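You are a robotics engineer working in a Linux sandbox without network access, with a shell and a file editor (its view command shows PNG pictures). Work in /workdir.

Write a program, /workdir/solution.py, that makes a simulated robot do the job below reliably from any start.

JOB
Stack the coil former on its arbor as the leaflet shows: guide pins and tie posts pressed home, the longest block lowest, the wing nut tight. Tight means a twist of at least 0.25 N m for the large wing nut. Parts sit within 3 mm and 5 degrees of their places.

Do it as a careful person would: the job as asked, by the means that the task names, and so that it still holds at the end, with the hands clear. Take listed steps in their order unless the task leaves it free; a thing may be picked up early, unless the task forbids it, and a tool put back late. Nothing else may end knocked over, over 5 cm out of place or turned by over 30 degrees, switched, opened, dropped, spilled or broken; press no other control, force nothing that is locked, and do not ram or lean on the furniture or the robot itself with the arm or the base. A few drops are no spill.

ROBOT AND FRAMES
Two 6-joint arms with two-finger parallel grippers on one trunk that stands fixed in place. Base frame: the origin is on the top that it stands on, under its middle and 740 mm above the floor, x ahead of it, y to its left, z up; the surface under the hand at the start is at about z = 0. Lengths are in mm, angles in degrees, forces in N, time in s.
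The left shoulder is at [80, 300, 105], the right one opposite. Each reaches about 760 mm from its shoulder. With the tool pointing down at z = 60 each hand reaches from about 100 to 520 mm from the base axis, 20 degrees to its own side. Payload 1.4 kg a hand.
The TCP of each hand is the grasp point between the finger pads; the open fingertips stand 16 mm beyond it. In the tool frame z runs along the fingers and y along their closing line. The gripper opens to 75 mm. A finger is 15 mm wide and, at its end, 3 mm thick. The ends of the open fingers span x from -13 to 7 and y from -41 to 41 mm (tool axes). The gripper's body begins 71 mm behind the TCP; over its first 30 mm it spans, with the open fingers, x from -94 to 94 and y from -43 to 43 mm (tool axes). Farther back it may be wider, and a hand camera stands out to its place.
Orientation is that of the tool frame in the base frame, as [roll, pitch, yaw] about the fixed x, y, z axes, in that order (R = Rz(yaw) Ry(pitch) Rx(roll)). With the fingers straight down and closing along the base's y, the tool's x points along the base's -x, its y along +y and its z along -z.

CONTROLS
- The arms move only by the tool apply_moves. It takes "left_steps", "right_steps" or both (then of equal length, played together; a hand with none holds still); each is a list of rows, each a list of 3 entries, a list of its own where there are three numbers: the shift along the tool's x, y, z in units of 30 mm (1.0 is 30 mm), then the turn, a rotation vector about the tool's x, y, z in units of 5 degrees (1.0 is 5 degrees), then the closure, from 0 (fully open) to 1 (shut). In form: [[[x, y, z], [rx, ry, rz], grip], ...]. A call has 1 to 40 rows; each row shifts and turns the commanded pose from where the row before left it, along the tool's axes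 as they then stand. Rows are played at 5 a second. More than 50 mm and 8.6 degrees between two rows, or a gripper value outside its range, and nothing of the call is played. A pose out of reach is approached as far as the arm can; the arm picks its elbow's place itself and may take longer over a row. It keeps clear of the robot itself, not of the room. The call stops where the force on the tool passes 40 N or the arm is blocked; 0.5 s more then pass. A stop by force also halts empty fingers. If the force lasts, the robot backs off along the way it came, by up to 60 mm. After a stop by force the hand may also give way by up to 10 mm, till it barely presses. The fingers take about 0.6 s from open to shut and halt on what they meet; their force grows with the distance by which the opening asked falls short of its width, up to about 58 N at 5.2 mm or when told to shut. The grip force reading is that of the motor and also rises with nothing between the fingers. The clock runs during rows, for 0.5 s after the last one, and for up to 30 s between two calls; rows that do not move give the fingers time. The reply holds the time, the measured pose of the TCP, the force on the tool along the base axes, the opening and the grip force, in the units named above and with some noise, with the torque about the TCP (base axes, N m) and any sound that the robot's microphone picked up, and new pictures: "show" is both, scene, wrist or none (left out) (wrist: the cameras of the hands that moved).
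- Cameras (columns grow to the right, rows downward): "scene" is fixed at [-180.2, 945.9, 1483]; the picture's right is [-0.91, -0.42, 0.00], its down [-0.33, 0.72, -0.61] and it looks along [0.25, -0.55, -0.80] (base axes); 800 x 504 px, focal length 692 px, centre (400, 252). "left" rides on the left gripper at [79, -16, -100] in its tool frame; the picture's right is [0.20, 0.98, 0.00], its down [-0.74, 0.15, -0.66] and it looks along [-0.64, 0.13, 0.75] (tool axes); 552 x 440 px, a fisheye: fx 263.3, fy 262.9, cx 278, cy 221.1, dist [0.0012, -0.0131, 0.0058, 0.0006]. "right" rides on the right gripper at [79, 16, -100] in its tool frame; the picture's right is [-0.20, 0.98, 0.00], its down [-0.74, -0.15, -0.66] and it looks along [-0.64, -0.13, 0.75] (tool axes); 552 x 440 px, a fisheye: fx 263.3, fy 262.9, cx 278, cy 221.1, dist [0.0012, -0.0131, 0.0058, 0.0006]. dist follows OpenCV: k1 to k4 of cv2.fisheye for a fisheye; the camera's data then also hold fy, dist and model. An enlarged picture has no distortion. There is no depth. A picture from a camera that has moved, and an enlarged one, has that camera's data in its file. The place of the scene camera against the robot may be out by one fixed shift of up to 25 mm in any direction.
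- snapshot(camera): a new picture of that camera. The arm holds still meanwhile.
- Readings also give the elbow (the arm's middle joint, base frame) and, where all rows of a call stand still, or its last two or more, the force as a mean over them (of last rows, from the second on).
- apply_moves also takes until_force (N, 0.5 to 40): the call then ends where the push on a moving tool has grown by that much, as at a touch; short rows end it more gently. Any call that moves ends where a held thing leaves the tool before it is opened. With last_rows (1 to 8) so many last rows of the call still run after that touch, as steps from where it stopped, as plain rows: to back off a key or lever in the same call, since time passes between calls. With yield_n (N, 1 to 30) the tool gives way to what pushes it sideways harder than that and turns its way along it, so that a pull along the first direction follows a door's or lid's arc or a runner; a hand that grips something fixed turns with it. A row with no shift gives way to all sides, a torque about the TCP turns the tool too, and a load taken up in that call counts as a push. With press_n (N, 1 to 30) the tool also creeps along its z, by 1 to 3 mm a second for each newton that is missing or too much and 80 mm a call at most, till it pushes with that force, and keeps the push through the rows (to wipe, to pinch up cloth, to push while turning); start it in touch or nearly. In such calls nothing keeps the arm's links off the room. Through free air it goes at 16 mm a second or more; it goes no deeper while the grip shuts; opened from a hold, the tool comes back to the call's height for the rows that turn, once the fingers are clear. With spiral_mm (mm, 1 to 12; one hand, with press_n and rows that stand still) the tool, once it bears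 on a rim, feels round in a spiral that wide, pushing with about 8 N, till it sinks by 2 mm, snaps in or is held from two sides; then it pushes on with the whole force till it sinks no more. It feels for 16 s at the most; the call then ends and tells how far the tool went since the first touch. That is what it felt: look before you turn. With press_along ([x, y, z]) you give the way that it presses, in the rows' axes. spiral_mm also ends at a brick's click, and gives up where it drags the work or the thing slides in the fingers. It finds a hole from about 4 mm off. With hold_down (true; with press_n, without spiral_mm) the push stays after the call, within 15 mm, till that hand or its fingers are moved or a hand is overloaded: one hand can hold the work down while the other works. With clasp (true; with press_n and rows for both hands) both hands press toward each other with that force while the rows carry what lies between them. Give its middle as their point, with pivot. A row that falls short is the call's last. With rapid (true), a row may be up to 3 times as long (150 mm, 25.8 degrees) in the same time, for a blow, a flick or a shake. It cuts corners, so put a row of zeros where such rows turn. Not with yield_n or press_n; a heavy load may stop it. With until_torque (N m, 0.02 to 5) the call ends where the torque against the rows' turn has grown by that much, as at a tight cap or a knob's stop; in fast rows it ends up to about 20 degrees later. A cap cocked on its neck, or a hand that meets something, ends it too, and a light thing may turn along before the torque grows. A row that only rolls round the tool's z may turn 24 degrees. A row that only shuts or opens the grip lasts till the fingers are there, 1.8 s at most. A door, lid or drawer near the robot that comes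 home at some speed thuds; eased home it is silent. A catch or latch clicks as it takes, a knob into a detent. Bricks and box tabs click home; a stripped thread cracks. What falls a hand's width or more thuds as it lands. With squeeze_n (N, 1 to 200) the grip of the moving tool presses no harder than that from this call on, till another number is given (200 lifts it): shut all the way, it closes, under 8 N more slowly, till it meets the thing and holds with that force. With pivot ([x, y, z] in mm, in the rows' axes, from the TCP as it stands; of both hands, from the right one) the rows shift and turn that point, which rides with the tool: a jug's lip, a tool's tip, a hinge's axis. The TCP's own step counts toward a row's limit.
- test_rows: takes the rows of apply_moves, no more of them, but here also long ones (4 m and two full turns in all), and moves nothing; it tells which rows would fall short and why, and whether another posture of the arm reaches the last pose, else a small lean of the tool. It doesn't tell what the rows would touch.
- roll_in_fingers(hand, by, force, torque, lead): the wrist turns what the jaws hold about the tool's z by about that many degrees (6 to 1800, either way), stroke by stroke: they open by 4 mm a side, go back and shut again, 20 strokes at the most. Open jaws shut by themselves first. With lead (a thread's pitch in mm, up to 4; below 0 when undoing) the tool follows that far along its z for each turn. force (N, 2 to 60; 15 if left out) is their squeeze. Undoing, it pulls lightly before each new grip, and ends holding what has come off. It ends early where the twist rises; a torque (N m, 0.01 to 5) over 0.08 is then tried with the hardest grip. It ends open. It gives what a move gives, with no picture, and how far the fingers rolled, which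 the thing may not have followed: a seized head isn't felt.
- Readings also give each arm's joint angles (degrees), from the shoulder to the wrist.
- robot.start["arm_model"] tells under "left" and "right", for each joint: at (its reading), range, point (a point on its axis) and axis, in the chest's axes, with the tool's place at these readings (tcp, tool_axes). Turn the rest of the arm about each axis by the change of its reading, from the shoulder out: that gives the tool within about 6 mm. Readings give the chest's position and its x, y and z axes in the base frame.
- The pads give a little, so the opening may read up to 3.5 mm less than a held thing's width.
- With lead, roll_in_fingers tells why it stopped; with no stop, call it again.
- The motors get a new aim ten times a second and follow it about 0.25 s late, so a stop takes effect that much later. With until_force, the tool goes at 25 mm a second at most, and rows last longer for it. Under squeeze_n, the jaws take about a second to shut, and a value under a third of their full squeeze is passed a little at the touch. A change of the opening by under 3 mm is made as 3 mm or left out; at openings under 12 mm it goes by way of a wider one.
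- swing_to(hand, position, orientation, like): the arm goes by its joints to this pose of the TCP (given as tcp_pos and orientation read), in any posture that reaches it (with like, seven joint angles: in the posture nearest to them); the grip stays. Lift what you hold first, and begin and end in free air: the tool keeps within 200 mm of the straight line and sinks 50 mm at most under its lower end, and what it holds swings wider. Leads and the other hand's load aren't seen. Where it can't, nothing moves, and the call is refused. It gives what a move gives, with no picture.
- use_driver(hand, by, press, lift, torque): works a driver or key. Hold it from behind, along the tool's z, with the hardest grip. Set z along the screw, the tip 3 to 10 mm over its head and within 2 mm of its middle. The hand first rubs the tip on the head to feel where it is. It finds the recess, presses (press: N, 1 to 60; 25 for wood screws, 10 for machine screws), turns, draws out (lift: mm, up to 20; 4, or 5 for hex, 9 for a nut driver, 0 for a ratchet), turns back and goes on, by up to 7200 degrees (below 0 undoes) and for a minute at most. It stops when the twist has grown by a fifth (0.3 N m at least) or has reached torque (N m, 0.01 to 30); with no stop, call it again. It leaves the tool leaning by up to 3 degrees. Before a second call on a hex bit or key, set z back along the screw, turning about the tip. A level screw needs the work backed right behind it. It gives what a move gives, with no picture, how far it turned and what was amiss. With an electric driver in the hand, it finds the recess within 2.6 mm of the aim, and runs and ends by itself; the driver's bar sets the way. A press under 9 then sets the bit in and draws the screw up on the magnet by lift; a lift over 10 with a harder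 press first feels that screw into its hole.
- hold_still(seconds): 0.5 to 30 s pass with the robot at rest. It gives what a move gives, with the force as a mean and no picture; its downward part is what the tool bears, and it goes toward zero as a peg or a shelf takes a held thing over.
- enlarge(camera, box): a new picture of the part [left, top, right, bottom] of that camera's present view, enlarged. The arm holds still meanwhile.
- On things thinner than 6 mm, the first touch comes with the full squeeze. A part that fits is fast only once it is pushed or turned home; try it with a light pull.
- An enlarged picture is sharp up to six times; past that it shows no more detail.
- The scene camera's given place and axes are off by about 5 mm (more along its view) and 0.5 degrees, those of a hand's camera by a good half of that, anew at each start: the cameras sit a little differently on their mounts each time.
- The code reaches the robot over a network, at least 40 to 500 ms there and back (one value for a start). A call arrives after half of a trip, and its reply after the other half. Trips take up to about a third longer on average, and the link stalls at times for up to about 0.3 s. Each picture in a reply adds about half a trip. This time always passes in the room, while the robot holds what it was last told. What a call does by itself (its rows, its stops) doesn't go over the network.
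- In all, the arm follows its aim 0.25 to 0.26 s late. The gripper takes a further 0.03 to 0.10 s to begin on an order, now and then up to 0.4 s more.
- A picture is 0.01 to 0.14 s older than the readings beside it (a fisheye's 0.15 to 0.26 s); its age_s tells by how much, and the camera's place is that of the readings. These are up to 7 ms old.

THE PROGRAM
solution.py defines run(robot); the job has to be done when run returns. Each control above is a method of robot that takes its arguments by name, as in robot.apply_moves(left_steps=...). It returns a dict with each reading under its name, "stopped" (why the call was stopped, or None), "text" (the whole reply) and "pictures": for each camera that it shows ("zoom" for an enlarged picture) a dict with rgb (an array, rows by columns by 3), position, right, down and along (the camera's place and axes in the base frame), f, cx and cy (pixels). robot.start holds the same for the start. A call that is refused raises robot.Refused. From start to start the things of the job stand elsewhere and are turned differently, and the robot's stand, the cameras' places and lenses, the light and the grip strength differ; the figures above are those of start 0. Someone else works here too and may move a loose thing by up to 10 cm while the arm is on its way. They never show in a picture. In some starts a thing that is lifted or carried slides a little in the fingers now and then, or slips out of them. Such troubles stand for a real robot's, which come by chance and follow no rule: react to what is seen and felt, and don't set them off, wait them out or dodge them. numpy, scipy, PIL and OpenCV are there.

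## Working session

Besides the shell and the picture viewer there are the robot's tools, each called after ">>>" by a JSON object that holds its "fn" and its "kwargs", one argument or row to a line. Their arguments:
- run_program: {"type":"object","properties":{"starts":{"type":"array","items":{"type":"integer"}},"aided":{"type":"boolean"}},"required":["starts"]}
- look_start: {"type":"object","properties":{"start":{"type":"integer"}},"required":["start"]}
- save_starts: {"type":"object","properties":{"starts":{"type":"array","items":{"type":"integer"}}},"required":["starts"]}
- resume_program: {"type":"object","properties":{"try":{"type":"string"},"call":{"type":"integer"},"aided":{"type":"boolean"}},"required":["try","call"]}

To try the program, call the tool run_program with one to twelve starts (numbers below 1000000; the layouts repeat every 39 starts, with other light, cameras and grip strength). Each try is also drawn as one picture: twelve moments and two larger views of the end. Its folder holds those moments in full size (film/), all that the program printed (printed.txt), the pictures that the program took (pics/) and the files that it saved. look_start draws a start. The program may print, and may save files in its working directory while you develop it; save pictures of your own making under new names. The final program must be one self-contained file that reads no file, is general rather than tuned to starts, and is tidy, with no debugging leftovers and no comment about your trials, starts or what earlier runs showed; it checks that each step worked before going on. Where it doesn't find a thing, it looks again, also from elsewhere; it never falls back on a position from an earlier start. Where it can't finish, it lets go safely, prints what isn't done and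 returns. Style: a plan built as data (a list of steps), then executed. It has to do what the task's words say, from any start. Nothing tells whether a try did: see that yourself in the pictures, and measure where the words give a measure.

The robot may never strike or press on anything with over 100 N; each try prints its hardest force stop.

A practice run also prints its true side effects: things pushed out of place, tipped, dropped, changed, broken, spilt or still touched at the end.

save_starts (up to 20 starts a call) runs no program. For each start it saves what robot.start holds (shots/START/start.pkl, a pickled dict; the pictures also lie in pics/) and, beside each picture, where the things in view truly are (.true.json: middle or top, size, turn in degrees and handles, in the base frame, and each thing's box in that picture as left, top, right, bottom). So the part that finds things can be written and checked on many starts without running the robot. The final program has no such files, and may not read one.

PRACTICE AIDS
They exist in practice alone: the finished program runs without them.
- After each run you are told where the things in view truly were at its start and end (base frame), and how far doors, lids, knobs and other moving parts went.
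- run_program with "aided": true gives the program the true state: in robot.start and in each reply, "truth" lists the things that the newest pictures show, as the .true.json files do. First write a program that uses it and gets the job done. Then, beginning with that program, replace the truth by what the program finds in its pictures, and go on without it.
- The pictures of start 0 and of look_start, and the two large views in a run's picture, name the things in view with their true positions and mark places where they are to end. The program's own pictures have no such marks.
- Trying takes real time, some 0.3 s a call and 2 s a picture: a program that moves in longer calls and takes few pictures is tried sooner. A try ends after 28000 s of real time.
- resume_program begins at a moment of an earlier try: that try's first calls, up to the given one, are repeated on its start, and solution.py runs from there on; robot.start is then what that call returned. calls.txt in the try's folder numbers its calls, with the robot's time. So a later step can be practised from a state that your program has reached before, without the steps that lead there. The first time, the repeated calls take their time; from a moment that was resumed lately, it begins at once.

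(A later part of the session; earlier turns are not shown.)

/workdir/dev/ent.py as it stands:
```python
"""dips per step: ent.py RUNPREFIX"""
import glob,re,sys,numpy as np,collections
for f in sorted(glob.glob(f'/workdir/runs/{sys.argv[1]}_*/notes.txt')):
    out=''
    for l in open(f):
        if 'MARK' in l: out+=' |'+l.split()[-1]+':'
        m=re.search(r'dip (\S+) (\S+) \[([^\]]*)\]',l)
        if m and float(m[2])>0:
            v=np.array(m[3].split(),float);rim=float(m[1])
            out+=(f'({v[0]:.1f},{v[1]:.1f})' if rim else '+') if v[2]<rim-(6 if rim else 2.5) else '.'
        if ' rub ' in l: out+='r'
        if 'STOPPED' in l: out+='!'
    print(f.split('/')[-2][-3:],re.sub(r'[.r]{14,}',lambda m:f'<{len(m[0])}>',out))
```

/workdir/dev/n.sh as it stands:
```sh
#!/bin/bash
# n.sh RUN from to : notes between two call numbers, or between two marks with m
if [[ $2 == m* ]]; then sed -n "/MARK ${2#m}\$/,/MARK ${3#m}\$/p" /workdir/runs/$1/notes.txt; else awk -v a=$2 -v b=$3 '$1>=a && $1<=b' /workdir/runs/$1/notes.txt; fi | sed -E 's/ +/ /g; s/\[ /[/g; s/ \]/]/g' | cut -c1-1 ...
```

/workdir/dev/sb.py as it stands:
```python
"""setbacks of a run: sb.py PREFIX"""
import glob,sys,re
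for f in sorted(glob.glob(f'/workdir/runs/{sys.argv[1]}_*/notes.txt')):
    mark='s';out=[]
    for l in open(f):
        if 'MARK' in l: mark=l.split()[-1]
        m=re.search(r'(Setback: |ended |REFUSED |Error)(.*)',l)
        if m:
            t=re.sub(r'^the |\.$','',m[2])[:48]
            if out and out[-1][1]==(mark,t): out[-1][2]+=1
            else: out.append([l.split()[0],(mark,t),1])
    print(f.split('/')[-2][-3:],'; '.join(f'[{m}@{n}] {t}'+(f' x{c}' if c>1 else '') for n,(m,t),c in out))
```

>>> {"fn": "run_program", "kwargs": {
  "starts": [406,445,484,523,414,453,492,427,466,505,400,428]
}}

```text
start 406: the program ran to its end; ended at 462 s after 150 calls; force stops 0; side effects: none; picture: runs/031_start406/film.png
truly, at the start (base frame, mm): cheek plate middle [345.0, 313.0, 17.0], turned -4.0 degrees; red former block middle [529.0, -426.0, 6.0], turned 85.0 degrees; cheek plate middle [339.0, 226.0, 17.0], turned -4.0 degrees; yellow former block middle [324.0, -331.0, 6.0], turned 141.0 degrees; cheek plate middle [333.0, 138.0, 17.0], turned -4.0 degrees; green former block middle [367.0, -480.0, 6.0], turned -113.0 degrees; cheek plate middle [484.0, 304.0, 17.0], turned -4.0 degrees; blue former block middle [213.0, -201.0, 6.0], turned 58.0 degrees; cheek plate middle [478.0, 217.0, 17.0], turned -4.0 degrees; white former block middle [325.0, -219.0, 6.0], turned -29.0 degrees; cheek plate middle [473.0, 129.0, 17.0], turned -4.0 degrees; guide pin middle [407.0, -207.0, 59.0], turned -89.0 degrees; guide pin middle [457.0, -206.0, 59.0], turned -89.0 degrees; brass tie post middle [438.0, -45.0, 7.0], turned -78.0 degrees; brass tie post middle [570.0, -236.0, 7.0], turned 180.0 degrees; large wing nut middle [213.0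, 136.0, 11.0], turned 42.0 degrees
truly, at the end (base frame, mm): cheek plate middle [345.0, 313.0, 17.0], turned -4.0 degrees; red former block middle [529.0, -426.0, 6.0], turned 85.0 degrees; cheek plate middle [339.0, 226.0, 17.0], turned -4.0 degrees; yellow former block middle [324.0, -331.0, 6.0], turned 141.0 degrees; cheek plate middle [333.0, 138.0, 17.0], turned -4.0 degrees; green former block middle [367.0, -480.0, 6.0], turned -113.0 degrees; cheek plate middle [484.0, 304.0, 17.0], turned -4.0 degrees; blue former block middle [213.0, -201.0, 6.0], turned 58.0 degrees; cheek plate middle [478.0, 217.0, 17.0], turned -4.0 degrees; white former block middle [325.0, -219.0, 6.0], turned -29.0 degrees; cheek plate middle [473.0, 129.0, 17.0], turned -4.0 degrees; guide pin middle [385.0, -55.0, 92.0], turned -75.0 degrees; guide pin middle [385.0, -16.0, 92.0], turned -150.0 degrees; brass tie post middle [234.0, -319.0, 7.0], turned -180.0 degrees; brass tie post middle [570.0, -236.0, 7.0], turned 180.0 degrees; large wing nut middle [213.0, 136.0, 11.0], turned 42.0 degrees
149 458s The coil former is stacked and its nut is tight. | setbacks 0 | wall 847 cpu 128

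start 445: the program ran to its end; ended at 315 s after 121 calls; force stops 0; side effects: none; picture: runs/031_start445/film.png
truly, at the start (base frame, mm): cheek plate middle [345.0, 313.0, 17.0], turned -4.0 degrees; red former block middle [529.0, -426.0, 6.0], turned 85.0 degrees; cheek plate middle [339.0, 226.0, 17.0], turned -4.0 degrees; yellow former block middle [324.0, -331.0, 6.0], turned 141.0 degrees; cheek plate middle [333.0, 138.0, 17.0], turned -4.0 degrees; green former block middle [367.0, -480.0, 6.0], turned -113.0 degrees; cheek plate middle [484.0, 304.0, 17.0], turned -4.0 degrees; blue former block middle [213.0, -201.0, 6.0], turned 58.0 degrees; cheek plate middle [478.0, 217.0, 17.0], turned -4.0 degrees; white former block middle [325.0, -219.0, 6.0], turned -29.0 degrees; cheek plate middle [473.0, 129.0, 17.0], turned -4.0 degrees; guide pin middle [407.0, -207.0, 59.0], turned -89.0 degrees; guide pin middle [457.0, -206.0, 59.0], turned -89.0 degrees; brass tie post middle [438.0, -45.0, 7.0], turned -78.0 degrees; brass tie post middle [570.0, -236.0, 7.0], turned 180.0 degrees; large wing nut middle [213.0, 136.0, 11.0], turned 42.0 degrees
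truly, at the end (base frame, mm): cheek plate middle [345.0, 313.0, 17.0], turned -4.0 degrees; red former block middle [529.0, -426.0, 6.0], turned 85.0 degrees; cheek plate middle [339.0, 226.0, 17.0], turned -4.0 degrees; yellow former block middle [324.0, -331.0, 6.0], turned 141.0 degrees; cheek plate middle [333.0, 138.0, 17.0], turned -4.0 degrees; green former block middle [367.0, -480.0, 6.0], turned -113.0 degrees; cheek plate middle [484.0, 304.0, 17.0], turned -4.0 degrees; blue former block middle [213.0, -201.0, 6.0], turned 58.0 degrees; cheek plate middle [478.0, 217.0, 17.0], turned -4.0 degrees; white former block middle [325.0, -219.0, 6.0], turned -29.0 degrees; cheek plate middle [473.0, 129.0, 17.0], turned -4.0 degrees; guide pin middle [385.0, -55.0, 92.0], turned -76.0 degrees; guide pin middle [385.0, -15.0, 92.0], turned -179.0 degrees; brass tie post middle [228.0, -319.0, 7.0], turned -179.0 degrees; brass tie post middle [570.0, -236.0, 7.0], turned 180.0 degrees; large wing nut middle [213.0, 136.0, 11.0], turned 42.0 degrees
120 311s The coil former is stacked and its nut is tight. | setbacks 0 | wall 582 cpu 108

start 484: the program ran to its end; ended at 333 s after 123 calls; force stops 0; side effects: none; picture: runs/031_start484/film.png
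truly, at the start (base frame, mm): cheek plate middle [345.0, 313.0, 17.0], turned -4.0 degrees; red former block middle [529.0, -426.0, 6.0], turned 85.0 degrees; cheek plate middle [339.0, 226.0, 17.0], turned -4.0 degrees; yellow former block middle [324.0, -331.0, 6.0], turned 141.0 degrees; cheek plate middle [333.0, 138.0, 17.0], turned -4.0 degrees; green former block middle [367.0, -480.0, 6.0], turned -113.0 degrees; cheek plate middle [484.0, 304.0, 17.0], turned -4.0 degrees; blue former block middle [213.0, -201.0, 6.0], turned 58.0 degrees; cheek plate middle [478.0, 217.0, 17.0], turned -4.0 degrees; white former block middle [325.0, -219.0, 6.0], turned -29.0 degrees; cheek plate middle [473.0, 129.0, 17.0], turned -4.0 degrees; guide pin middle [407.0, -207.0, 59.0], turned -89.0 degrees; guide pin middle [457.0, -206.0, 59.0], turned -89.0 degrees; brass tie post middle [438.0, -45.0, 7.0], turned -78.0 degrees; brass tie post middle [570.0, -236.0, 7.0], turned 180.0 degrees; large wing nut middle [213.0, 136.0, 11.0], turned 42.0 degrees
truly, at the end (base frame, mm): cheek plate middle [345.0, 313.0, 17.0], turned -4.0 degrees; red former block middle [529.0, -426.0, 6.0], turned 85.0 degrees; cheek plate middle [339.0, 226.0, 17.0], turned -4.0 degrees; yellow former block middle [324.0, -331.0, 6.0], turned 141.0 degrees; cheek plate middle [333.0, 138.0, 17.0], turned -4.0 degrees; green former block middle [367.0, -480.0, 6.0], turned -113.0 degrees; cheek plate middle [484.0, 304.0, 17.0], turned -4.0 degrees; blue former block middle [213.0, -201.0, 6.0], turned 58.0 degrees; cheek plate middle [478.0, 217.0, 17.0], turned -4.0 degrees; white former block middle [325.0, -219.0, 6.0], turned -29.0 degrees; cheek plate middle [473.0, 129.0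, 17.0], turned -4.0 degrees; guide pin middle [385.0, -54.0, 92.0], turned -45.0 degrees; guide pin middle [385.0, -15.0, 92.0], turned -120.0 degrees; brass tie post middle [230.0, -277.0, 7.0], turned -180.0 degrees; brass tie post middle [570.0, -236.0, 7.0], turned 180.0 degrees; large wing nut middle [213.0, 136.0, 11.0], turned 42.0 degrees
122 326s The coil former is stacked and its nut is tight. | setbacks 0 | wall 751 cpu 113

start 523: the program ran to its end; ended at 411 s after 143 calls; force stops 0; side effects: none; picture: runs/031_start523/film.png
truly, at the start (base frame, mm): cheek plate middle [345.0, 313.0, 17.0], turned -4.0 degrees; red former block middle [529.0, -426.0, 6.0], turned 85.0 degrees; cheek plate middle [339.0, 226.0, 17.0], turned -4.0 degrees; yellow former block middle [324.0, -331.0, 6.0], turned 141.0 degrees; cheek plate middle [333.0, 138.0, 17.0], turned -4.0 degrees; green former block middle [367.0, -480.0, 6.0], turned -113.0 degrees; cheek plate middle [484.0, 304.0, 17.0], turned -4.0 degrees; blue former block middle [213.0, -201.0, 6.0], turned 58.0 degrees; cheek plate middle [478.0, 217.0, 17.0], turned -4.0 degrees; white former block middle [325.0, -219.0, 6.0], turned -29.0 degrees; cheek plate middle [473.0, 129.0, 17.0], turned -4.0 degrees; guide pin middle [407.0, -207.0, 59.0], turned -89.0 degrees; guide pin middle [457.0, -206.0, 59.0], turned -89.0 degrees; brass tie post middle [438.0, -45.0, 7.0], turned -78.0 degrees; brass tie post middle [570.0, -236.0, 7.0], turned 180.0 degrees; large wing nut middle [213.0, 136.0, 11.0], turned 42.0 degrees
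truly, at the end (base frame, mm): cheek plate middle [345.0, 313.0, 17.0], turned -4.0 degrees; red former block middle [529.0, -426.0, 6.0], turned 85.0 degrees; cheek plate middle [339.0, 226.0, 17.0], turned -4.0 degrees; yellow former block middle [324.0, -331.0, 6.0], turned 141.0 degrees; cheek plate middle [333.0, 138.0, 17.0], turned -4.0 degrees; green former block middle [367.0, -480.0, 6.0], turned -113.0 degrees; cheek plate middle [484.0, 304.0, 17.0], turned -4.0 degrees; blue former block middle [213.0, -201.0, 6.0], turned 58.0 degrees; cheek plate middle [478.0, 217.0, 17.0], turned -4.0 degrees; white former block middle [325.0, -219.0, 6.0], turned -29.0 degrees; cheek plate middle [473.0, 129.0, 17.0], turned -4.0 degrees; guide pin middle [385.0, -55.0, 92.0], turned -91.0 degrees; guide pin middle [385.0, -15.0, 92.0], turned -150.0 degrees; brass tie post middle [240.0, -279.0, 6.0], turned 0.0 degrees; brass tie post middle [570.0, -236.0, 7.0], turned 180.0 degrees; large wing nut middle [213.0, 136.0, 11.0], turned 42.0 degrees
142 404s The coil former is stacked and its nut is tight. | setbacks 0 | wall 801 cpu 114

start 414: the program ran to its end; ended at 530 s after 197 calls; force stops 0; side effects: none; picture: runs/031_start414/film.png
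truly, at the start (base frame, mm): cheek plate middle [306.0, 558.0, 17.0], turned 4.0 degrees; red former block middle [518.0, -144.0, 6.0], turned 73.0 degrees; cheek plate middle [313.0, 471.0, 17.0], turned 4.0 degrees; yellow former block middle [421.0, -283.0, 6.0], turned 163.0 degrees; cheek plate middle [320.0, 384.0, 17.0], turned 4.0 degrees; green former block middle [131.0, 51.0, 6.0], turned 27.0 degrees; cheek plate middle [445.0, 569.0, 17.0], turned 4.0 degrees; blue former block middle [212.0, -70.0, 6.0], turned -19.0 degrees; cheek plate middle [452.0, 482.0, 17.0], turned 4.0 degrees; white former block middle [389.0, -185.0, 6.0], turned -169.0 degrees; cheek plate middle [459.0, 394.0, 17.0], turned 4.0 degrees; guide pin middle [399.0, -28.0, 59.0], turned -103.0 degrees; guide pin middle [448.0, -39.0, 59.0], turned -103.0 degrees; brass tie post middle [335.0, 159.0, 7.0], turned 123.0 degrees; brass tie post middle [141.0, 385.0, 7.0], turned 15.0 degrees; large wing nut middle [295.0, -85.0, 11.0], turned -76.0 degrees
truly, at the end (base frame, mm): cheek plate middle [306.0, 558.0, 17.0], turned 4.0 degrees; red former block middle [518.0, -144.0, 6.0], turned 73.0 degrees; cheek plate middle [313.0, 471.0, 17.0], turned 4.0 degrees; yellow former block middle [421.0, -283.0, 6.0], turned 163.0 degrees; cheek plate middle [320.0, 384.0, 17.0], turned 4.0 degrees; green former block middle [131.0, 51.0, 6.0], turned 27.0 degrees; cheek plate middle [445.0, 569.0, 17.0], turned 4.0 degrees; blue former block middle [212.0, -70.0, 6.0], turned -19.0 degrees; cheek plate middle [452.0, 482.0, 17.0], turned 4.0 degrees; white former block middle [389.0, -185.0, 6.0], turned -169.0 degrees; cheek plate middle [459.0, 394.0, 17.0], turned 4.0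 degrees; guide pin middle [385.0, 145.0, 92.0], turned -75.0 degrees; guide pin middle [385.0, 185.0, 92.0], turned 176.0 degrees; brass tie post middle [233.0, 37.0, 7.0], turned -120.0 degrees; brass tie post middle [141.0, 385.0, 7.0], turned 15.0 degrees; large wing nut middle [295.0, -85.0, 11.0], turned -76.0 degrees
196 525s The coil former is stacked and its nut is tight. | setbacks 1 | wall 875 cpu 141

start 453: the program ran to its end; ended at 335 s after 125 calls; force stops 0; side effects: none; picture: runs/031_start453/film.png
truly, at the start (base frame, mm): cheek plate middle [306.0, 558.0, 17.0], turned 4.0 degrees; red former block middle [518.0, -144.0, 6.0], turned 73.0 degrees; cheek plate middle [313.0, 471.0, 17.0], turned 4.0 degrees; yellow former block middle [421.0, -283.0, 6.0], turned 163.0 degrees; cheek plate middle [320.0, 384.0, 17.0], turned 4.0 degrees; green former block middle [131.0, 51.0, 6.0], turned 27.0 degrees; cheek plate middle [445.0, 569.0, 17.0], turned 4.0 degrees; blue former block middle [212.0, -70.0, 6.0], turned -19.0 degrees; cheek plate middle [452.0, 482.0, 17.0], turned 4.0 degrees; white former block middle [389.0, -185.0, 6.0], turned -169.0 degrees; cheek plate middle [459.0, 394.0, 17.0], turned 4.0 degrees; guide pin middle [399.0, -28.0, 59.0], turned -103.0 degrees; guide pin middle [448.0, -39.0, 59.0], turned -103.0 degrees; brass tie post middle [335.0, 159.0, 7.0], turned 123.0 degrees; brass tie post middle [141.0, 385.0, 7.0], turned 15.0 degrees; large wing nut middle [295.0, -85.0, 11.0], turned -76.0 degrees
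truly, at the end (base frame, mm): cheek plate middle [306.0, 558.0, 17.0], turned 4.0 degrees; red former block middle [518.0, -144.0, 6.0], turned 73.0 degrees; cheek plate middle [313.0, 471.0, 17.0], turned 4.0 degrees; yellow former block middle [421.0, -283.0, 6.0], turned 163.0 degrees; cheek plate middle [320.0, 384.0, 17.0], turned 4.0 degrees; green former block middle [131.0, 51.0, 6.0], turned 27.0 degrees; cheek plate middle [445.0, 569.0, 17.0], turned 4.0 degrees; blue former block middle [212.0, -70.0, 6.0], turned -19.0 degrees; cheek plate middle [452.0, 482.0, 17.0], turned 4.0 degrees; white former block middle [389.0, -185.0, 6.0], turned -169.0 degrees; cheek plate middle [459.0, 394.0, 17.0], turned 4.0 degrees; guide pin middle [385.0, 145.0, 92.0], turned -30.0 degrees; guide pin middle [385.0, 185.0, 92.0], turned 177.0 degrees; brass tie post middle [237.0, 38.0, 6.0], turned -120.0 degrees; brass tie post middle [141.0, 385.0, 7.0], turned 15.0 degrees; large wing nut middle [295.0, -85.0, 11.0], turned -76.0 degrees
124 329s The coil former is stacked and its nut is tight. | setbacks 0 | wall 751 cpu 115

start 492: the program ran to its end; ended at 425 s after 136 calls; force stops 0; side effects: none; picture: runs/031_start492/film.png
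truly, at the start (base frame, mm): cheek plate middle [306.0, 558.0, 17.0], turned 4.0 degrees; red former block middle [518.0, -144.0, 6.0], turned 73.0 degrees; cheek plate middle [313.0, 471.0, 17.0], turned 4.0 degrees; yellow former block middle [421.0, -283.0, 6.0], turned 163.0 degrees; cheek plate middle [320.0, 384.0, 17.0], turned 4.0 degrees; green former block middle [131.0, 51.0, 6.0], turned 27.0 degrees; cheek plate middle [445.0, 569.0, 17.0], turned 4.0 degrees; blue former block middle [212.0, -70.0, 6.0], turned -19.0 degrees; cheek plate middle [452.0, 482.0, 17.0], turned 4.0 degrees; white former block middle [389.0, -185.0, 6.0], turned -169.0 degrees; cheek plate middle [459.0, 394.0, 17.0], turned 4.0 degrees; guide pin middle [399.0, -28.0, 59.0], turned -103.0 degrees; guide pin middle [448.0, -39.0, 59.0], turned -103.0 degrees; brass tie post middle [335.0, 159.0, 7.0], turned 123.0 degrees; brass tie post middle [141.0, 385.0, 7.0], turned 15.0 degrees; large wing nut middle [295.0, -85.0, 11.0], turned -76.0 degrees
truly, at the end (base frame, mm): cheek plate middle [306.0, 558.0, 17.0], turned 4.0 degrees; red former block middle [518.0, -144.0, 6.0], turned 73.0 degrees; cheek plate middle [313.0, 471.0, 17.0], turned 4.0 degrees; yellow former block middle [421.0, -283.0, 6.0], turned 163.0 degrees; cheek plate middle [320.0, 384.0, 17.0], turned 4.0 degrees; green former block middle [131.0, 51.0, 6.0], turned 27.0 degrees; cheek plate middle [445.0, 569.0, 17.0], turned 4.0 degrees; blue former block middle [212.0, -70.0, 6.0], turned -19.0 degrees; cheek plate middle [452.0, 482.0, 17.0], turned 4.0 degrees; white former block middle [389.0, -185.0, 6.0], turned -169.0 degrees; cheek plate middle [459.0, 394.0, 17.0], turned 4.0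 degrees; guide pin middle [385.0, 145.0, 92.0], turned -15.0 degrees; guide pin middle [385.0, 184.0, 93.0], turned 174.0 degrees; brass tie post middle [233.0, 39.0, 7.0], turned -121.0 degrees; brass tie post middle [141.0, 385.0, 7.0], turned 15.0 degrees; large wing nut middle [295.0, -85.0, 11.0], turned -76.0 degrees
135 419s The coil former is stacked and its nut is tight. | setbacks 1 | wall 859 cpu 165

start 427: the program ran to its end; ended at 337 s after 109 calls; force stops 0; side effects: none; picture: runs/031_start427/film.png
truly, at the start (base frame, mm): cheek plate middle [337.0, 347.0, 17.0], turned -12.0 degrees; red former block middle [419.0, -360.0, 6.0], turned -96.0 degrees; cheek plate middle [319.0, 261.0, 17.0], turned -12.0 degrees; yellow former block middle [319.0, -333.0, 6.0], turned -133.0 degrees; cheek plate middle [300.0, 176.0, 17.0], turned -12.0 degrees; green former block middle [542.0, -387.0, 6.0], turned -70.0 degrees; cheek plate middle [474.0, 317.0, 17.0], turned -12.0 degrees; blue former block middle [72.0, -165.0, 6.0], turned -178.0 degrees; cheek plate middle [455.0, 232.0, 17.0], turned -12.0 degrees; white former block middle [185.0, -110.0, 6.0], turned -110.0 degrees; cheek plate middle [437.0, 146.0, 17.0], turned -12.0 degrees; guide pin middle [331.0, -239.0, 59.0], turned -78.0 degrees; guide pin middle [380.0, -229.0, 59.0], turned -78.0 degrees; brass tie post middle [445.0, -10.0, 7.0], turned -42.0 degrees; brass tie post middle [128.0, -41.0, 7.0], turned -179.0 degrees; large wing nut middle [517.0, -115.0, 11.0], turned -32.0 degrees
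truly, at the end (base frame, mm): cheek plate middle [337.0, 347.0, 17.0], turned -12.0 degrees; red former block middle [419.0, -360.0, 6.0], turned -96.0 degrees; cheek plate middle [319.0, 261.0, 17.0], turned -12.0 degrees; yellow former block middle [319.0, -333.0, 6.0], turned -133.0 degrees; cheek plate middle [300.0, 176.0, 17.0], turned -12.0 degrees; green former block middle [542.0, -387.0, 6.0], turned -70.0 degrees; cheek plate middle [474.0, 317.0, 17.0], turned -12.0 degrees; blue former block middle [72.0, -165.0, 6.0], turned -178.0 degrees; cheek plate middle [455.0, 232.0, 17.0], turned -12.0 degrees; cheek plate middle [437.0, 146.0, 17.0], turned -12.0 degrees; guide pin middle [385.0, -55.0, 92.0], turned -62.0 degrees; brass tie post middle [359.0, -148.0, 7.0], turned -119.0 degrees; large wing nut middle [517.0, -115.0, 11.0], turned -32.0 degrees; pin block middle [359.0, -234.0, 15.0], turned -78.0 degrees; ribbed plate rest middle [387.0, 247.0, 7.0], turned -102.0 degrees; post block middle [280.0, -90.0, 8.0], turned -90.0 degrees
108 330s The coil former is stacked and its nut is tight. | setbacks 0 | wall 730 cpu 109

start 466: the program ran to its end; ended at 330 s after 104 calls; force stops 0; side effects: none; picture: runs/031_start466/film.png
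truly, at the start (base frame, mm): cheek plate middle [337.0, 347.0, 17.0], turned -12.0 degrees; red former block middle [419.0, -360.0, 6.0], turned -96.0 degrees; cheek plate middle [319.0, 261.0, 17.0], turned -12.0 degrees; yellow former block middle [319.0, -333.0, 6.0], turned -133.0 degrees; cheek plate middle [300.0, 176.0, 17.0], turned -12.0 degrees; green former block middle [542.0, -387.0, 6.0], turned -70.0 degrees; cheek plate middle [474.0, 317.0, 17.0], turned -12.0 degrees; blue former block middle [72.0, -165.0, 6.0], turned -178.0 degrees; cheek plate middle [455.0, 232.0, 17.0], turned -12.0 degrees; white former block middle [185.0, -110.0, 6.0], turned -110.0 degrees; cheek plate middle [437.0, 146.0, 17.0], turned -12.0 degrees; guide pin middle [331.0, -239.0, 59.0], turned -78.0 degrees; guide pin middle [380.0, -229.0, 59.0], turned -78.0 degrees; brass tie post middle [445.0, -10.0, 7.0], turned -42.0 degrees; brass tie post middle [128.0, -41.0, 7.0], turned -179.0 degrees; large wing nut middle [517.0, -115.0, 11.0], turned -32.0 degrees
truly, at the end (base frame, mm): cheek plate middle [337.0, 347.0, 17.0], turned -12.0 degrees; red former block middle [419.0, -360.0, 6.0], turned -96.0 degrees; cheek plate middle [319.0, 261.0, 17.0], turned -12.0 degrees; yellow former block middle [319.0, -333.0, 6.0], turned -133.0 degrees; cheek plate middle [300.0, 176.0, 17.0], turned -12.0 degrees; green former block middle [542.0, -387.0, 6.0], turned -70.0 degrees; cheek plate middle [474.0, 317.0, 17.0], turned -12.0 degrees; blue former block middle [72.0, -165.0, 6.0], turned -178.0 degrees; cheek plate middle [455.0, 232.0, 17.0], turned -12.0 degrees; white former block middle [185.0, -110.0, 6.0], turned -110.0 degrees; cheek plate middle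 [437.0, 146.0, 17.0], turned -12.0 degrees; guide pin middle [385.0, -55.0, 92.0], turned -61.0 degrees; guide pin middle [385.0, -15.0, 92.0], turned -150.0 degrees; brass tie post middle [522.0, -185.0, 7.0], turned -179.0 degrees; large wing nut middle [517.0, -115.0, 11.0], turned -32.0 degrees; pin block middle [358.0, -233.0, 15.0], turned -79.0 degrees
103 322s The coil former is stacked and its nut is tight. | setbacks 0 | wall 731 cpu 114

start 505: the program ran to its end; ended at 339 s after 119 calls; force stops 0; side effects: none; picture: runs/031_start505/film.png
truly, at the start (base frame, mm): cheek plate middle [337.0, 347.0, 17.0], turned -12.0 degrees; red former block middle [419.0, -360.0, 6.0], turned -96.0 degrees; cheek plate middle [319.0, 261.0, 17.0], turned -12.0 degrees; yellow former block middle [319.0, -333.0, 6.0], turned -133.0 degrees; cheek plate middle [300.0, 176.0, 17.0], turned -12.0 degrees; green former block middle [542.0, -387.0, 6.0], turned -70.0 degrees; cheek plate middle [474.0, 317.0, 17.0], turned -12.0 degrees; blue former block middle [72.0, -165.0, 6.0], turned -178.0 degrees; cheek plate middle [455.0, 232.0, 17.0], turned -12.0 degrees; white former block middle [185.0, -110.0, 6.0], turned -110.0 degrees; cheek plate middle [437.0, 146.0, 17.0], turned -12.0 degrees; guide pin middle [331.0, -239.0, 59.0], turned -78.0 degrees; guide pin middle [380.0, -229.0, 59.0], turned -78.0 degrees; brass tie post middle [445.0, -10.0, 7.0], turned -42.0 degrees; brass tie post middle [128.0, -41.0, 7.0], turned -179.0 degrees; large wing nut middle [517.0, -115.0, 11.0], turned -32.0 degrees
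truly, at the end (base frame, mm): cheek plate middle [337.0, 347.0, 17.0], turned -12.0 degrees; red former block middle [419.0, -360.0, 6.0], turned -96.0 degrees; cheek plate middle [319.0, 261.0, 17.0], turned -12.0 degrees; yellow former block middle [319.0, -333.0, 6.0], turned -133.0 degrees; cheek plate middle [300.0, 176.0, 17.0], turned -12.0 degrees; green former block middle [542.0, -387.0, 6.0], turned -70.0 degrees; cheek plate middle [474.0, 317.0, 17.0], turned -12.0 degrees; blue former block middle [72.0, -165.0, 6.0], turned -178.0 degrees; cheek plate middle [455.0, 232.0, 17.0], turned -12.0 degrees; white former block middle [185.0, -110.0, 6.0], turned -110.0 degrees; cheek plate middle [437.0, 146.0, 17.0], turned -12.0 degrees; guide pin middle [385.0, -55.0, 92.0], turned -45.0 degrees; guide pin middle [385.0, -15.0, 92.0], turned -120.0 degrees; brass tie post middle [276.0, 46.0, 7.0], turned 62.0 degrees; brass tie post middle [128.0, -41.0, 7.0], turned -179.0 degrees; large wing nut middle [517.0, -115.0, 11.0], turned -32.0 degrees
118 334s The coil former is stacked and its nut is tight. | setbacks 0 | wall 728 cpu 111

start 400: the program ran to its end; ended at 308 s after 118 calls; force stops 0; side effects: none; picture: runs/031_start400/film.png
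truly, at the start (base frame, mm): cheek plate middle [340.0, 479.0, 17.0], turned -24.0 degrees; red former block middle [586.0, -325.0, 6.0], turned 129.0 degrees; cheek plate middle [304.0, 399.0, 17.0], turned -24.0 degrees; yellow former block middle [289.0, 139.0, 6.0], turned -132.0 degrees; cheek plate middle [268.0, 319.0, 17.0], turned -24.0 degrees; green former block middle [449.0, -123.0, 6.0], turned 28.0 degrees; cheek plate middle [468.0, 422.0, 17.0], turned -24.0 degrees; blue former block middle [265.0, -300.0, 6.0], turned 85.0 degrees; cheek plate middle [432.0, 342.0, 17.0], turned -24.0 degrees; white former block middle [256.0, -194.0, 6.0], turned 42.0 degrees; cheek plate middle [396.0, 262.0, 17.0], turned -24.0 degrees; guide pin middle [305.0, -112.0, 59.0], turned -90.0 degrees; guide pin middle [355.0, -111.0, 59.0], turned -90.0 degrees; brass tie post middle [321.0, -8.0, 7.0], turned -122.0 degrees; brass tie post middle [212.0, -330.0, 7.0], turned 84.0 degrees; large wing nut middle [482.0, 12.0, 11.0], turned 13.0 degrees
truly, at the end (base frame, mm): cheek plate middle [340.0, 479.0, 17.0], turned -24.0 degrees; red former block middle [586.0, -325.0, 6.0], turned 129.0 degrees; cheek plate middle [304.0, 399.0, 17.0], turned -24.0 degrees; yellow former block middle [289.0, 139.0, 6.0], turned -132.0 degrees; cheek plate middle [268.0, 319.0, 17.0], turned -24.0 degrees; green former block middle [449.0, -123.0, 6.0], turned 28.0 degrees; cheek plate middle [468.0, 422.0, 17.0], turned -24.0 degrees; blue former block middle [265.0, -300.0, 6.0], turned 85.0 degrees; cheek plate middle [432.0, 342.0, 17.0], turned -24.0 degrees; white former block middle [256.0, -194.0, 6.0], turned 42.0 degrees; cheek plate middle [396.0,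 262.0, 17.0], turned -24.0 degrees; guide pin middle [385.0, 45.0, 92.0], turned -75.0 degrees; guide pin middle [385.0, 85.0, 92.0], turned -150.0 degrees; brass tie post middle [242.0, -115.0, 7.0], turned 31.0 degrees; brass tie post middle [212.0, -330.0, 7.0], turned 84.0 degrees; large wing nut middle [482.0, 12.0, 11.0], turned 13.0 degrees
117 301s The coil former is stacked and its nut is tight. | setbacks 1 | wall 629 cpu 99

start 428: the program ran to its end; ended at 435 s after 171 calls; force stops 0; side effects: none; picture: runs/031_start428/film.png
truly, at the start (base frame, mm): cheek plate middle [319.0, 545.0, 17.0], turned -5.0 degrees; red former block middle [498.0, -168.0, 6.0], turned -44.0 degrees; cheek plate middle [312.0, 458.0, 17.0], turned -5.0 degrees; yellow former block middle [432.0, -274.0, 6.0], turned -21.0 degrees; cheek plate middle [304.0, 370.0, 17.0], turned -5.0 degrees; green former block middle [356.0, -30.0, 6.0], turned 65.0 degrees; cheek plate middle [459.0, 533.0, 17.0], turned -5.0 degrees; blue former block middle [202.0, -115.0, 6.0], turned 130.0 degrees; cheek plate middle [451.0, 445.0, 17.0], turned -5.0 degrees; white former block middle [266.0, -217.0, 6.0], turned -40.0 degrees; cheek plate middle [443.0, 358.0, 17.0], turned -5.0 degrees; guide pin middle [455.0, 64.0, 59.0], turned -98.0 degrees; guide pin middle [505.0, 56.0, 59.0], turned -98.0 degrees; brass tie post middle [248.0, 268.0, 7.0], turned -39.0 degrees; brass tie post middle [319.0, 138.0, 6.0], turned -48.0 degrees; large wing nut middle [133.0, 10.0, 11.0], turned -175.0 degrees
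truly, at the end (base frame, mm): cheek plate middle [319.0, 545.0, 17.0], turned -5.0 degrees; red former block middle [498.0, -168.0, 6.0], turned -44.0 degrees; cheek plate middle [312.0, 458.0, 17.0], turned -5.0 degrees; yellow former block middle [432.0, -274.0, 6.0], turned -21.0 degrees; cheek plate middle [304.0, 370.0, 17.0], turned -5.0 degrees; green former block middle [356.0, -30.0, 6.0], turned 65.0 degrees; cheek plate middle [459.0, 533.0, 17.0], turned -5.0 degrees; blue former block middle [202.0, -115.0, 6.0], turned 130.0 degrees; cheek plate middle [451.0, 445.0, 17.0], turned -5.0 degrees; white former block middle [266.0, -217.0, 6.0], turned -40.0 degrees; cheek plate middle [443.0, 358.0, 17.0], turned -5.0 degrees; guide pin middle [385.0, 145.0, 92.0], turned -43.0 degrees; guide pin middle [385.0, 185.0, 92.0], turned 179.0 degrees; brass tie post middle [248.0, 268.0, 7.0], turned -39.0 degrees; brass tie post middle [310.0, -80.0, 6.0], turned -121.0 degrees; large wing nut middle [133.0, 10.0, 11.0], turned -175.0 degrees
170 428s The coil former is stacked and its nut is tight. | setbacks 1 | wall 845 cpu 129
```

```bash
cd /workdir && python dev/sb.py 031; python dev/ent.py 031; cp -r src src_031; cat dev/harness.py dev/dbg.py
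```

```text
400 [1@82] guide pin lies otherwise than it did
406 
414 [1@165] guide pin lies otherwise than it did
427 
428 [0@115] guide pin does not go into its hole
445 
453 
466 
484 
492 [c@123] left arm did not get where it was sent
505 
523 
400  |0:.r |1:..r |c:
406  |0:.r |1:..r |c:
414  |0:.r |1:. |c:
427  |0:.r |1:. |c:
428  |0:<14> |1:..r |c:
445  |0:. |1:.r |c:
453  |0:..r |1:.r |c:
466  |0:. |1:. |c:
484  |0:++r |1:.r |c:
492  |0:..r |1:. |c:
505  |0:.r |1:+ |c:
523  |0:.r |1:.r |c:

# ---- dev harness (not part of the final program)
import pickle, time, traceback, builtins, os
np.set_printoptions(precision=2, suppress=True, linewidth=200)
WALL_LIMIT = globals().get('WALL_LIMIT', 1500)
class TimeUp(BaseException): pass
class Recorder:
    def __init__(s, robot):
        s._r = robot; s.Refused = robot.Refused; s.start = robot.start; s.log = [('start', {}, s.slim(robot.start))]; s.t = robot.start['t']; s.t0 = time.time()
    def slim(s, r):
        r = dict(r); r['pictures'] = {k: {a: b for a, b in p.items() if a != 'rgb'} for k, p in (r.get('pictures') or {}).items()}
        r['wall'] = time.time()
        return r
    def __getattr__(s, name):
        def call(**k):
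            if time.time() - s.t0 > WALL_LIMIT or os.path.exists('/workdir/tmp/STOP'): raise TimeUp()
            try: r = getattr(s._r, name)(**k)
            except s.Refused as e:
                s.log.append((name, k, 'REFUSED ' + str(e))); print('REFUSED', name, e); raise
            s.log.append((name, k, s.slim(r))); s.t = r.get('t', s.t)
            if r.get('stopped'): print('STOPPED', r['stopped'][:90])
            if r.get('heard'): print('HEARD', r['heard'])
            if len(s.log) % 50 == 0: pickle.dump(s.log, open('log.pkl', 'wb'))
            return r
        return call
NOTES = []
def print(*a):
    NOTES.append('%d %.0fs ' % (len(REC.log) - 1, REC.t) + ' '.join(str(x) for x in a))
    with open('notes.txt', 'a') as f: f.write(NOTES[-1] + '\n')
_run = run
def run(robot):
    global REC
    REC = Recorder(robot); t0 = time.time(); c0 = time.process_time()
    try: _run(REC)
    except TimeUp: print('TIME UP')
    except Exception: print(traceback.format_exc()); builtins.print('CRASH')
    finally:
        pickle.dump(REC.log, open('log.pkl', 'wb'))
        builtins.print(NOTES[-1][:160] if NOTES else '', '| setbacks', sum('Setback' in n for n in NOTES), '| wall', round(time.time() - t0), 'cpu', round(time.process_time() - c0))

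# ---- dev tracing
def _wrap(cls,name,after):
    f=getattr(cls,name)
    def g(s,*a,**k):
        r=f(s,*a,**k);after(s,r,*a,**k);return r
    setattr(cls,name,g)
def _lean(g): return round(float(np.degrees(np.arccos(np.clip(-g[2,2],-1,1)))*np.sign(-g[2,0] or 1)))
_wrap(Handler,'choose',lambda s,r,st:r.hand and print('choose',st.kind.name,r.hand.name,round(r.rating),'lean',_lean(r.grip),where(r.grip).round(),'at',r.thing.middle.round()))
_wrap(Handler,'put_down',lambda s,r,h,p:print('put down at',where(p).round()))
_wrap(Handler,'shove',lambda s,r,g:print('shoved',g.thing.kind.name,g.thing.middle.round()))
SEAT=[np.eye(4)]
_mo=Handler.move_out
def _move_out(s,g,*a):
    if g.hand: T=g.thing.pose@g.grip;print('move out',g.thing.kind.name,g.hand.name,round(g.rating),'at',g.thing.middle.round(),'w',g.width,g.opening,'side',np.round(g.sidestep),'tilt',round(np.degrees(np.arccos(np.clip(-T[2,2],-1,1)))),'roll',round(np.degrees(np.arcsin(T[2,1]))),'skew',round(np.degrees(np.arcsin(min(1,abs(T[:3,1]@g.thing.pose[:3,g.thing.kind.long_axis]))))))
    _mo(s,g,*a)
Handler.move_out=_move_out
_rub=rub
def rub(h,seat,r): print('  rub',r);_rub(h,seat,r)
_dip=dip
def dip(h,seat,rim,depth,sway):
    _dip(h,seat,rim,depth,sway);print('  dip',rim,depth,untwist(inverse(seat)@h.load).round(1),'F',h.force[2])
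_fo=Hand.follow
def _follow(s,path,pace=TRAVEL,free=True,strain=0.0,**o):
    try: _fo(s,path,pace,free,strain,**o)
    finally:
        if s.closure==1 and not s.held: print('  torque',s.torque,'yaw',yaw_of(s.pose,Y).round(1),'w',s.opening,'F',s.force.round())
Hand.follow=_follow
def _fetched(s,r,st): SEAT[0]=r[1].seat;print('placing',round(r[1].rating),'low',r[1].low)
_wrap(Handler,'fetch',_fetched)
_fit=fit;LAST=[]
def fit(*a,**k):
    F=_fit(*a,**k);LAST.append((a[0],F));return F
def _sup(shape): return round(float(max([F.support for sh,F in LAST if sh is shape],default=0)),2)
_sl=Handler.sight_load
def _sight_load(s,h,watched=False):
    old=h.hold;sh=h.held.kind.shape;LAST.clear()
    try: _sl(s,h,watched)
    finally: print('  load',_sup(sh),untwist(h.hold@inverse(old)).round(1),'w',h.opening,*(('at',untwist(inverse(SEAT[0])@h.pose@h.hold).round(1),'F',h.force[2]) if watched else ()))
Handler.sight_load=_sight_load
_la=Handler.look_again
def _look_again(s,h,t):
    old=t.pose;LAST.clear()
    try: _la(s,h,t)
    finally: print('  again',_sup(t.kind.shape),t.pose is not None and untwist(inverse(old)@t.pose).round(1))
Handler.look_again=_look_again
_ss=Builder.sight_seated
def _sight_seated(s,t,seat,*a,**k):
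    LAST.clear()
    try: return _ss(s,t,seat,*a,**k)
    finally: print('  seated',_sup(t.kind.shape),t.pose is not None and untwist(inverse(seat)@t.pose).round(1))
Builder.sight_seated=_sight_seated
_co=carry_out
def carry_out(b,st):
    k=[s is st for s in ASSEMBLY]
    if True in k: mark(b,str(k.index(True)))
    elif st is CLEARING[0]: mark(b,'c')
    _co(b,st)
def save_world(w,name='world.pkl'):
    pickle.dump(dict(things=[(t.kind.name,t.pose) for t in w.things],placed=[t.placed for t in w.things],errors=[h.model.errors for h in w.hands],
      sightings=[w.calibration.sightings[h] for h in w.hands],floor=w.floor,bench=w.bench,last_seen=w.last_seen,
      hands=[dict(aim=h.aim,joints=h.joints,extra_trail=h.extra_trail,closure=h.closure,balance=h.balance,mount=h.model.mount,hold=h.hold,held=h.held and w.things.index(h.held),first=dict(h.first_picture,rgb=h.first_picture['rgb']*0)) for h in w.hands]),open(name,'wb'))
def load_world(cls,robot,path):
    D=pickle.load(open(path,'rb'));K={k.name:k for k in globals().values() if isinstance(k,Kind)}
    st=dict(robot.start);st['pictures']={n:dict(d['first'],rgb=d['first']['rgb']+1) for n,d in zip(('left','right'),D['hands'])};robot.start=st
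    w=cls(robot);w.things=[Thing(K[k],p,pl) for (k,p),pl in zip(D['things'],D['placed'])];w.arbor=w.calibration.arbor=w.things[0];w.floor=D['floor'];w.bench=D['bench'];w.last_seen=D.get('last_seen')
    for h,d,e,s in zip(w.hands,D['hands'],D['errors'],D['sightings']):
        h.model.errors=e;h.model.mount=d['mount'];w.calibration.sightings[h]=s;h.held=d['held'] and w.things[d['held']]
        for k in('aim','joints','extra_trail','closure','balance','hold'): setattr(h,k,d.get(k,getattr(h,k)))
    return w
def mark(w,tag):
    save_world(w,f'state_{tag}.pkl');save_world(w);print('MARK',tag)
```

```bash
cd /workdir && cat runs/031_start428/notes.txt | cut -c1-150; dev/n.sh 031_start492 85 136 | cut -c1-170;  dev/n.sh 031_start414 125 170 | cut -c1-170
```

```text
66 166s MARK 0
66 166s choose guide pin right 9 lean 50 [ 9.  9. 93.] at [457.  70.  57.]
68 174s   again 0.92 [-1.6  0.1  2.3  2.7 -2.9  0. ]
73 182s   load 0.97 [ 2.3 -0.8  1.  -0.3  1.5  0.8] w 4.8
73 182s placing 12 low -10.0
77 191s   load 1.0 [ 4.3  0.1  2.8  0.6 -4.4 -0.5] w 4.8 at [-6.1 -5.2 23.3 -2.5  3.7  0.4] F -1.49
78 195s   dip 0 5 [-1.7 -1.9 -0.1 -0.5  0.4  0.1] F 1.0
80 195s   load 0.83 [ 1.5  1.  -7.4 -0.1 -1.7  0. ] w 4.8 at [ 0.6 -0.2  4.9 -1.8  1.6  0.1] F 1.0
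80 195s   rub 3
84 207s   load 0.87 [-1.9 -0.1 -2.   0.2  0.7 -0.1] w 4.8 at [ 3.   3.8  4.   1.  -0.9  0.3] F 1.1
85 211s   dip 0 5 [-0.7 -0.7  2.3 -0.3  0.6 -0.1] F 2.1
87 211s   load 0.79 [-3.5  0.3 -2.7  0.1 -0.9  0.6] w 4.8 at [-1.4 -2.5  6.5 -1.2  1.  -0.6] F 2.1
87 211s   rub 3
91 222s   load 0.7 [ 0.  -0.2 -0.9  0.3  0.9 -0.1] w 4.8 at [-0.2 -0.2  4.3  0.5 -0.4  0.4] F 2.4
92 226s   dip 0 5 [-0.2 -0.1  4.8 -0.4  0.5  0.4] F 2.9
94 226s   load 0.91 [ 3.1  0.3  3.1 -0.6 -0.5  0.6] w 4.8 at [ 0.6 -2.   0.1 -1.3  0.1  0.4] F 2.9
95 231s   dip 0 5 [ 0.  -1.4  2.1 -0.8  0.3  0.2] F 1.5
97 231s   load 0.74 [-2.2 -0.  -1.4  0.4 -0.4 -0.3] w 4.8 at [-1.2 -2.2  4.6 -0.7  0.9  0.1] F 1.5
97 231s   rub 3
101 242s   load 0.73 [-0.1 -0.1 -0.6  0.4  0.7 -0.2] w 4.8 at [-0.4 -0.2  3.9  0.4  0.   0.5] F 1.3
102 246s   dip 0 5 [-0.8  0.1  4.2 -0.4  0.7  0.1] F 1.1
104 246s   load 0.89 [-0.8 -0.1 -1.1 -0.1  0.  -0.1] w 4.8 at [-0.2  0.   5.5 -0.4  0.7  0.2] F 1.1
104 246s   rub 3
108 256s   load 0.74 [-3.6  0.4 -2.1  0.1 -1.1  0.6] w 4.8 at [-1.3 -2.7  8.9 -1.2  0.7 -0. ] F 0.0
109 260s   dip 0 5 [-1.2 -2.4  8.6 -1.1  0.8  0.1] F 2.0
111 260s   load 0.66 [ 2.5 -0.4  1.   0.1  1.4 -0.2] w 4.8 at [0.2 0.1 6.3 0.1 0.  0.2] F 2.0
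111 260s   rub 3
115 270s   load 0.69 [ 2.7 -0.1  2.   0.1  0.1 -0.2] w 4.8 at [ 0.3  0.7  2.4 -0.2  0.1  0.6] F 0.1
115 270s Setback: the guide pin does not go into its hole.
116 270s   load 0.67 [-1.2  0.1  0.3  0.2 -4.1 -0.2] w 4.8
116 270s placing 7 low -10.0
121 284s   load 1.0 [ 2.5 -0.7  2.9  0.7  0.1  0.5] w 4.8 at [-1.8 -1.4 28.3 -0.   1.1 -1. ] F -0.67
122 288s   dip 0 5 [-2.3  0.9  4.3  0.1  1.1  0.1] F 0.8
124 288s   load 0.97 [ 3.4  0.5  2.1 -0.3  1.7  0.4] w 4.8 at [ 0.2  2.6  0.4  1.1 -0.4 -0. ] F 0.8
125 292s   dip 0 5 [-0.2  0.3 -0.7 -0.1  0.3 -0.1] F 1.8
127 292s   load 1.0 [-0.   0.1 -0.5 -0.1  0.3  0.1] w 4.8 at [ 0.4  0.5 -0.7  0.   0.  -0.2] F 1.8
127 292s   rub 3
131 301s   load 1.0 [ 0.1  0.3 -0.1  0.1 -0.4 -0.2] w 4.8 at [ 0.6  0.3 -3.4 -0.1  0.   0.2] F 1.4
132 304s HEARD snap
134 309s MARK 1
134 309s choose guide pin left 10 lean 50 [11.  6. 93.] at [507.  64.  57.]
137 321s   again 0.72 [-2.7 -3.7  3.   0.1 -0.3 -0. ]
141 328s   load 0.84 [ 0.5  0.   0.4  0.1  1.  -0.1] w 4.7
141 328s placing 12 low -10.0
145 341s   load 0.83 [ 0.9  0.4  2.2  0.2 -2.  -0.4] w 4.9 at [-3.9 -2.8 28.1 -1.6  1.9 -0. ] F 0.49
146 345s   dip 0 5 [ 0.1 -4.7  0.5 -1.1  0.2 -0.1] F 3.1
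148 345s   load 0.9 [-0.5 -0.  -0.5 -0.1  0.2  0.2] w 5.0 at [ 0.3 -4.7  0.2 -1.2 -0.1 -0.1] F 3.1
149 349s   dip 0 5 [-0.9 -0.1 -0.6  0.1  0.5  0.4] F 2.6
151 349s   load 0.94 [-0.   0.1  0.1  0.   0.1  0. ] w 4.9 at [ 0.5 -0.5 -1.1  0.1  0.4  0.4] F 2.6
151 349s   rub 3
155 359s   load 0.98 [ 0.1 -0.1  0.1 -0.  -0.   0.1] w 5.0 at [ 0.1  0.  -3.9  0.2  0.1 -0.5] F -0.9
157 364s HEARD snap
159 369s MARK c
159 369s move out tie post left -3 at [320. 144.   4.] w 13 23 side [0. 0. 0.] tilt 30 roll 0 skew 0
162 408s   again 0.76 [-1.9  0.7 -0.3  0.2  0.1  0. ]
170 428s   again 0.73 [-2.5 -2.   0.1 -0.4  0.3  0. ]
170 428s put down at [337. -90.   6.]
170 428s The coil former is stacked and its nut is tight.
86 235s load 0.96 [0.9 0.2 -2. 0.3 -0. -0.4] w 4.8 at [0.9 -0.3 27.5 0.4 0.2 0.1] F 0.63
87 241s dip 0 5 [-0.8 0.7 -0.9 0. 0.4 -0.] F 2.2
89 241s load 0.84 [-0.5 0.3 -0.2 0.1 -1.1 0.3] w 4.8 at [-3. 0.6 -0.1 0.1 1.5 -0.3] F 2.2
90 246s dip 0 5 [-0.8 0.1 0.2 0.2 0.4 -0.2] F 0.3
92 246s load 0.89 [0.4 0.1 -0.2 0.2 -0. 0.2] w 4.8 at [-0.7 -0. -0.3 0.1 0.4 -0.5] F 0.3
92 246s rub 3
96 257s load 0.94 [0.4 -0.1 0.3 0.2 0.7 0.1] w 4.8 at [0.1 -0.1 -3.8 -0.2 -0.6 0.1] F 0.3
97 261s HEARD snap
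99 266s MARK 1
99 266s choose guide pin left 9 lean 50 [11. 6. 93.] at [455. -37. 57.]
102 278s again 0.76 [-2.3 -4.6 4.1 0.6 -0. 0.]
107 288s load 0.94 [0.6 0.2 1.1 -0.1 -0.4 0.] w 4.6
107 288s placing 12 low -10.0
111 300s load 0.93 [-1.2 0.3 0.9 0. 1.3 -0.2] w 4.6 at [-0.9 -1.4 26.3 0.6 -1. -0.2] F 0.69
112 305s dip 0 5 [-1.8 -0.7 -2. -0.1 0.5 -0.2] F 3.4
114 305s load 0.88 [-0.3 -0. 0.1 0. 1.1 -0.1] w 4.4 at [-0.3 -0.2 -2.3 0.4 -0.4 -0.2] F 3.4
115 309s HEARD snap
117 314s MARK c
117 314s move out tie post left 5 at [338. 165. 7.] w 13 23 side [-0. 12. -0.] tilt 30 roll 0 skew 0
120 351s again 0.65 [-0. 0.8 4.7 -0. -0.4 0.]
123 359s Setback: the left arm did not get where it was sent.
124 362s move out tie post left 5 at [340. 161. 7.] w 13 23 side [1. 12. 2.] tilt 31 roll 10 skew 0
126 395s again 0.68 [0.4 0.7 0.5 -0. -0.2 -0.]
135 419s again 0.72 [0.2 -0. 1.2 0.1 -0.5 -0.]
135 419s put down at [223. 50. 6.]
135 419s The coil former is stacked and its nut is tight.
141 363s MARK 0
141 363s choose guide pin right 11 lean 50 [9. 9. 93.] at [406. -27. 56.]
144 376s again 0.78 [-0.8 -1.1 5.6 2. -1.6 -0.]
148 383s load 0.89 [1.9 -0.4 0.9 -0.4 2. 0.7] w 4.9
148 383s placing 12 low -10.0
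152 391s load 0.96 [1.6 -0.1 0.7 0.6 -3.1 -0.3] w 4.9 at [-6. -6. 25.9 -2.2 3.1 -0.1] F -0.93
153 395s dip 0 5 [-2.9 -0.3 -0.6 -0.3 0.5 -0.2] F 0.9
155 395s load 0.95 [2.5 0.8 -4.6 -0.7 -2.1 -0.1] w 4.9 at [-0.8 -0.7 1.4 -2. 1.7 0.5] F 0.9
155 395s rub 3
159 407s load 0.85 [0. -0.1 -0.5 0. 0.7 -0.4] w 4.9 at [0.2 -0. -1.6 0.4 -0.7 0.6] F 2.6
160 410s HEARD snap
162 414s MARK 1
162 414s choose guide pin left 9 lean 50 [11. 6. 93.] at [455. -38. 56.]
165 426s again 0.82 [1.7 -3.7 5.3 2.4 -2.8 -0.]
165 426s Setback: the guide pin lies otherwise than it did.
166 427s choose guide pin left 12 lean 50 [11. 6. 93.] at [457. -32. 62.]
168 431s again 0.74 [-2.4 -1.7 -0.3 -1.6 2.2 0.]
```

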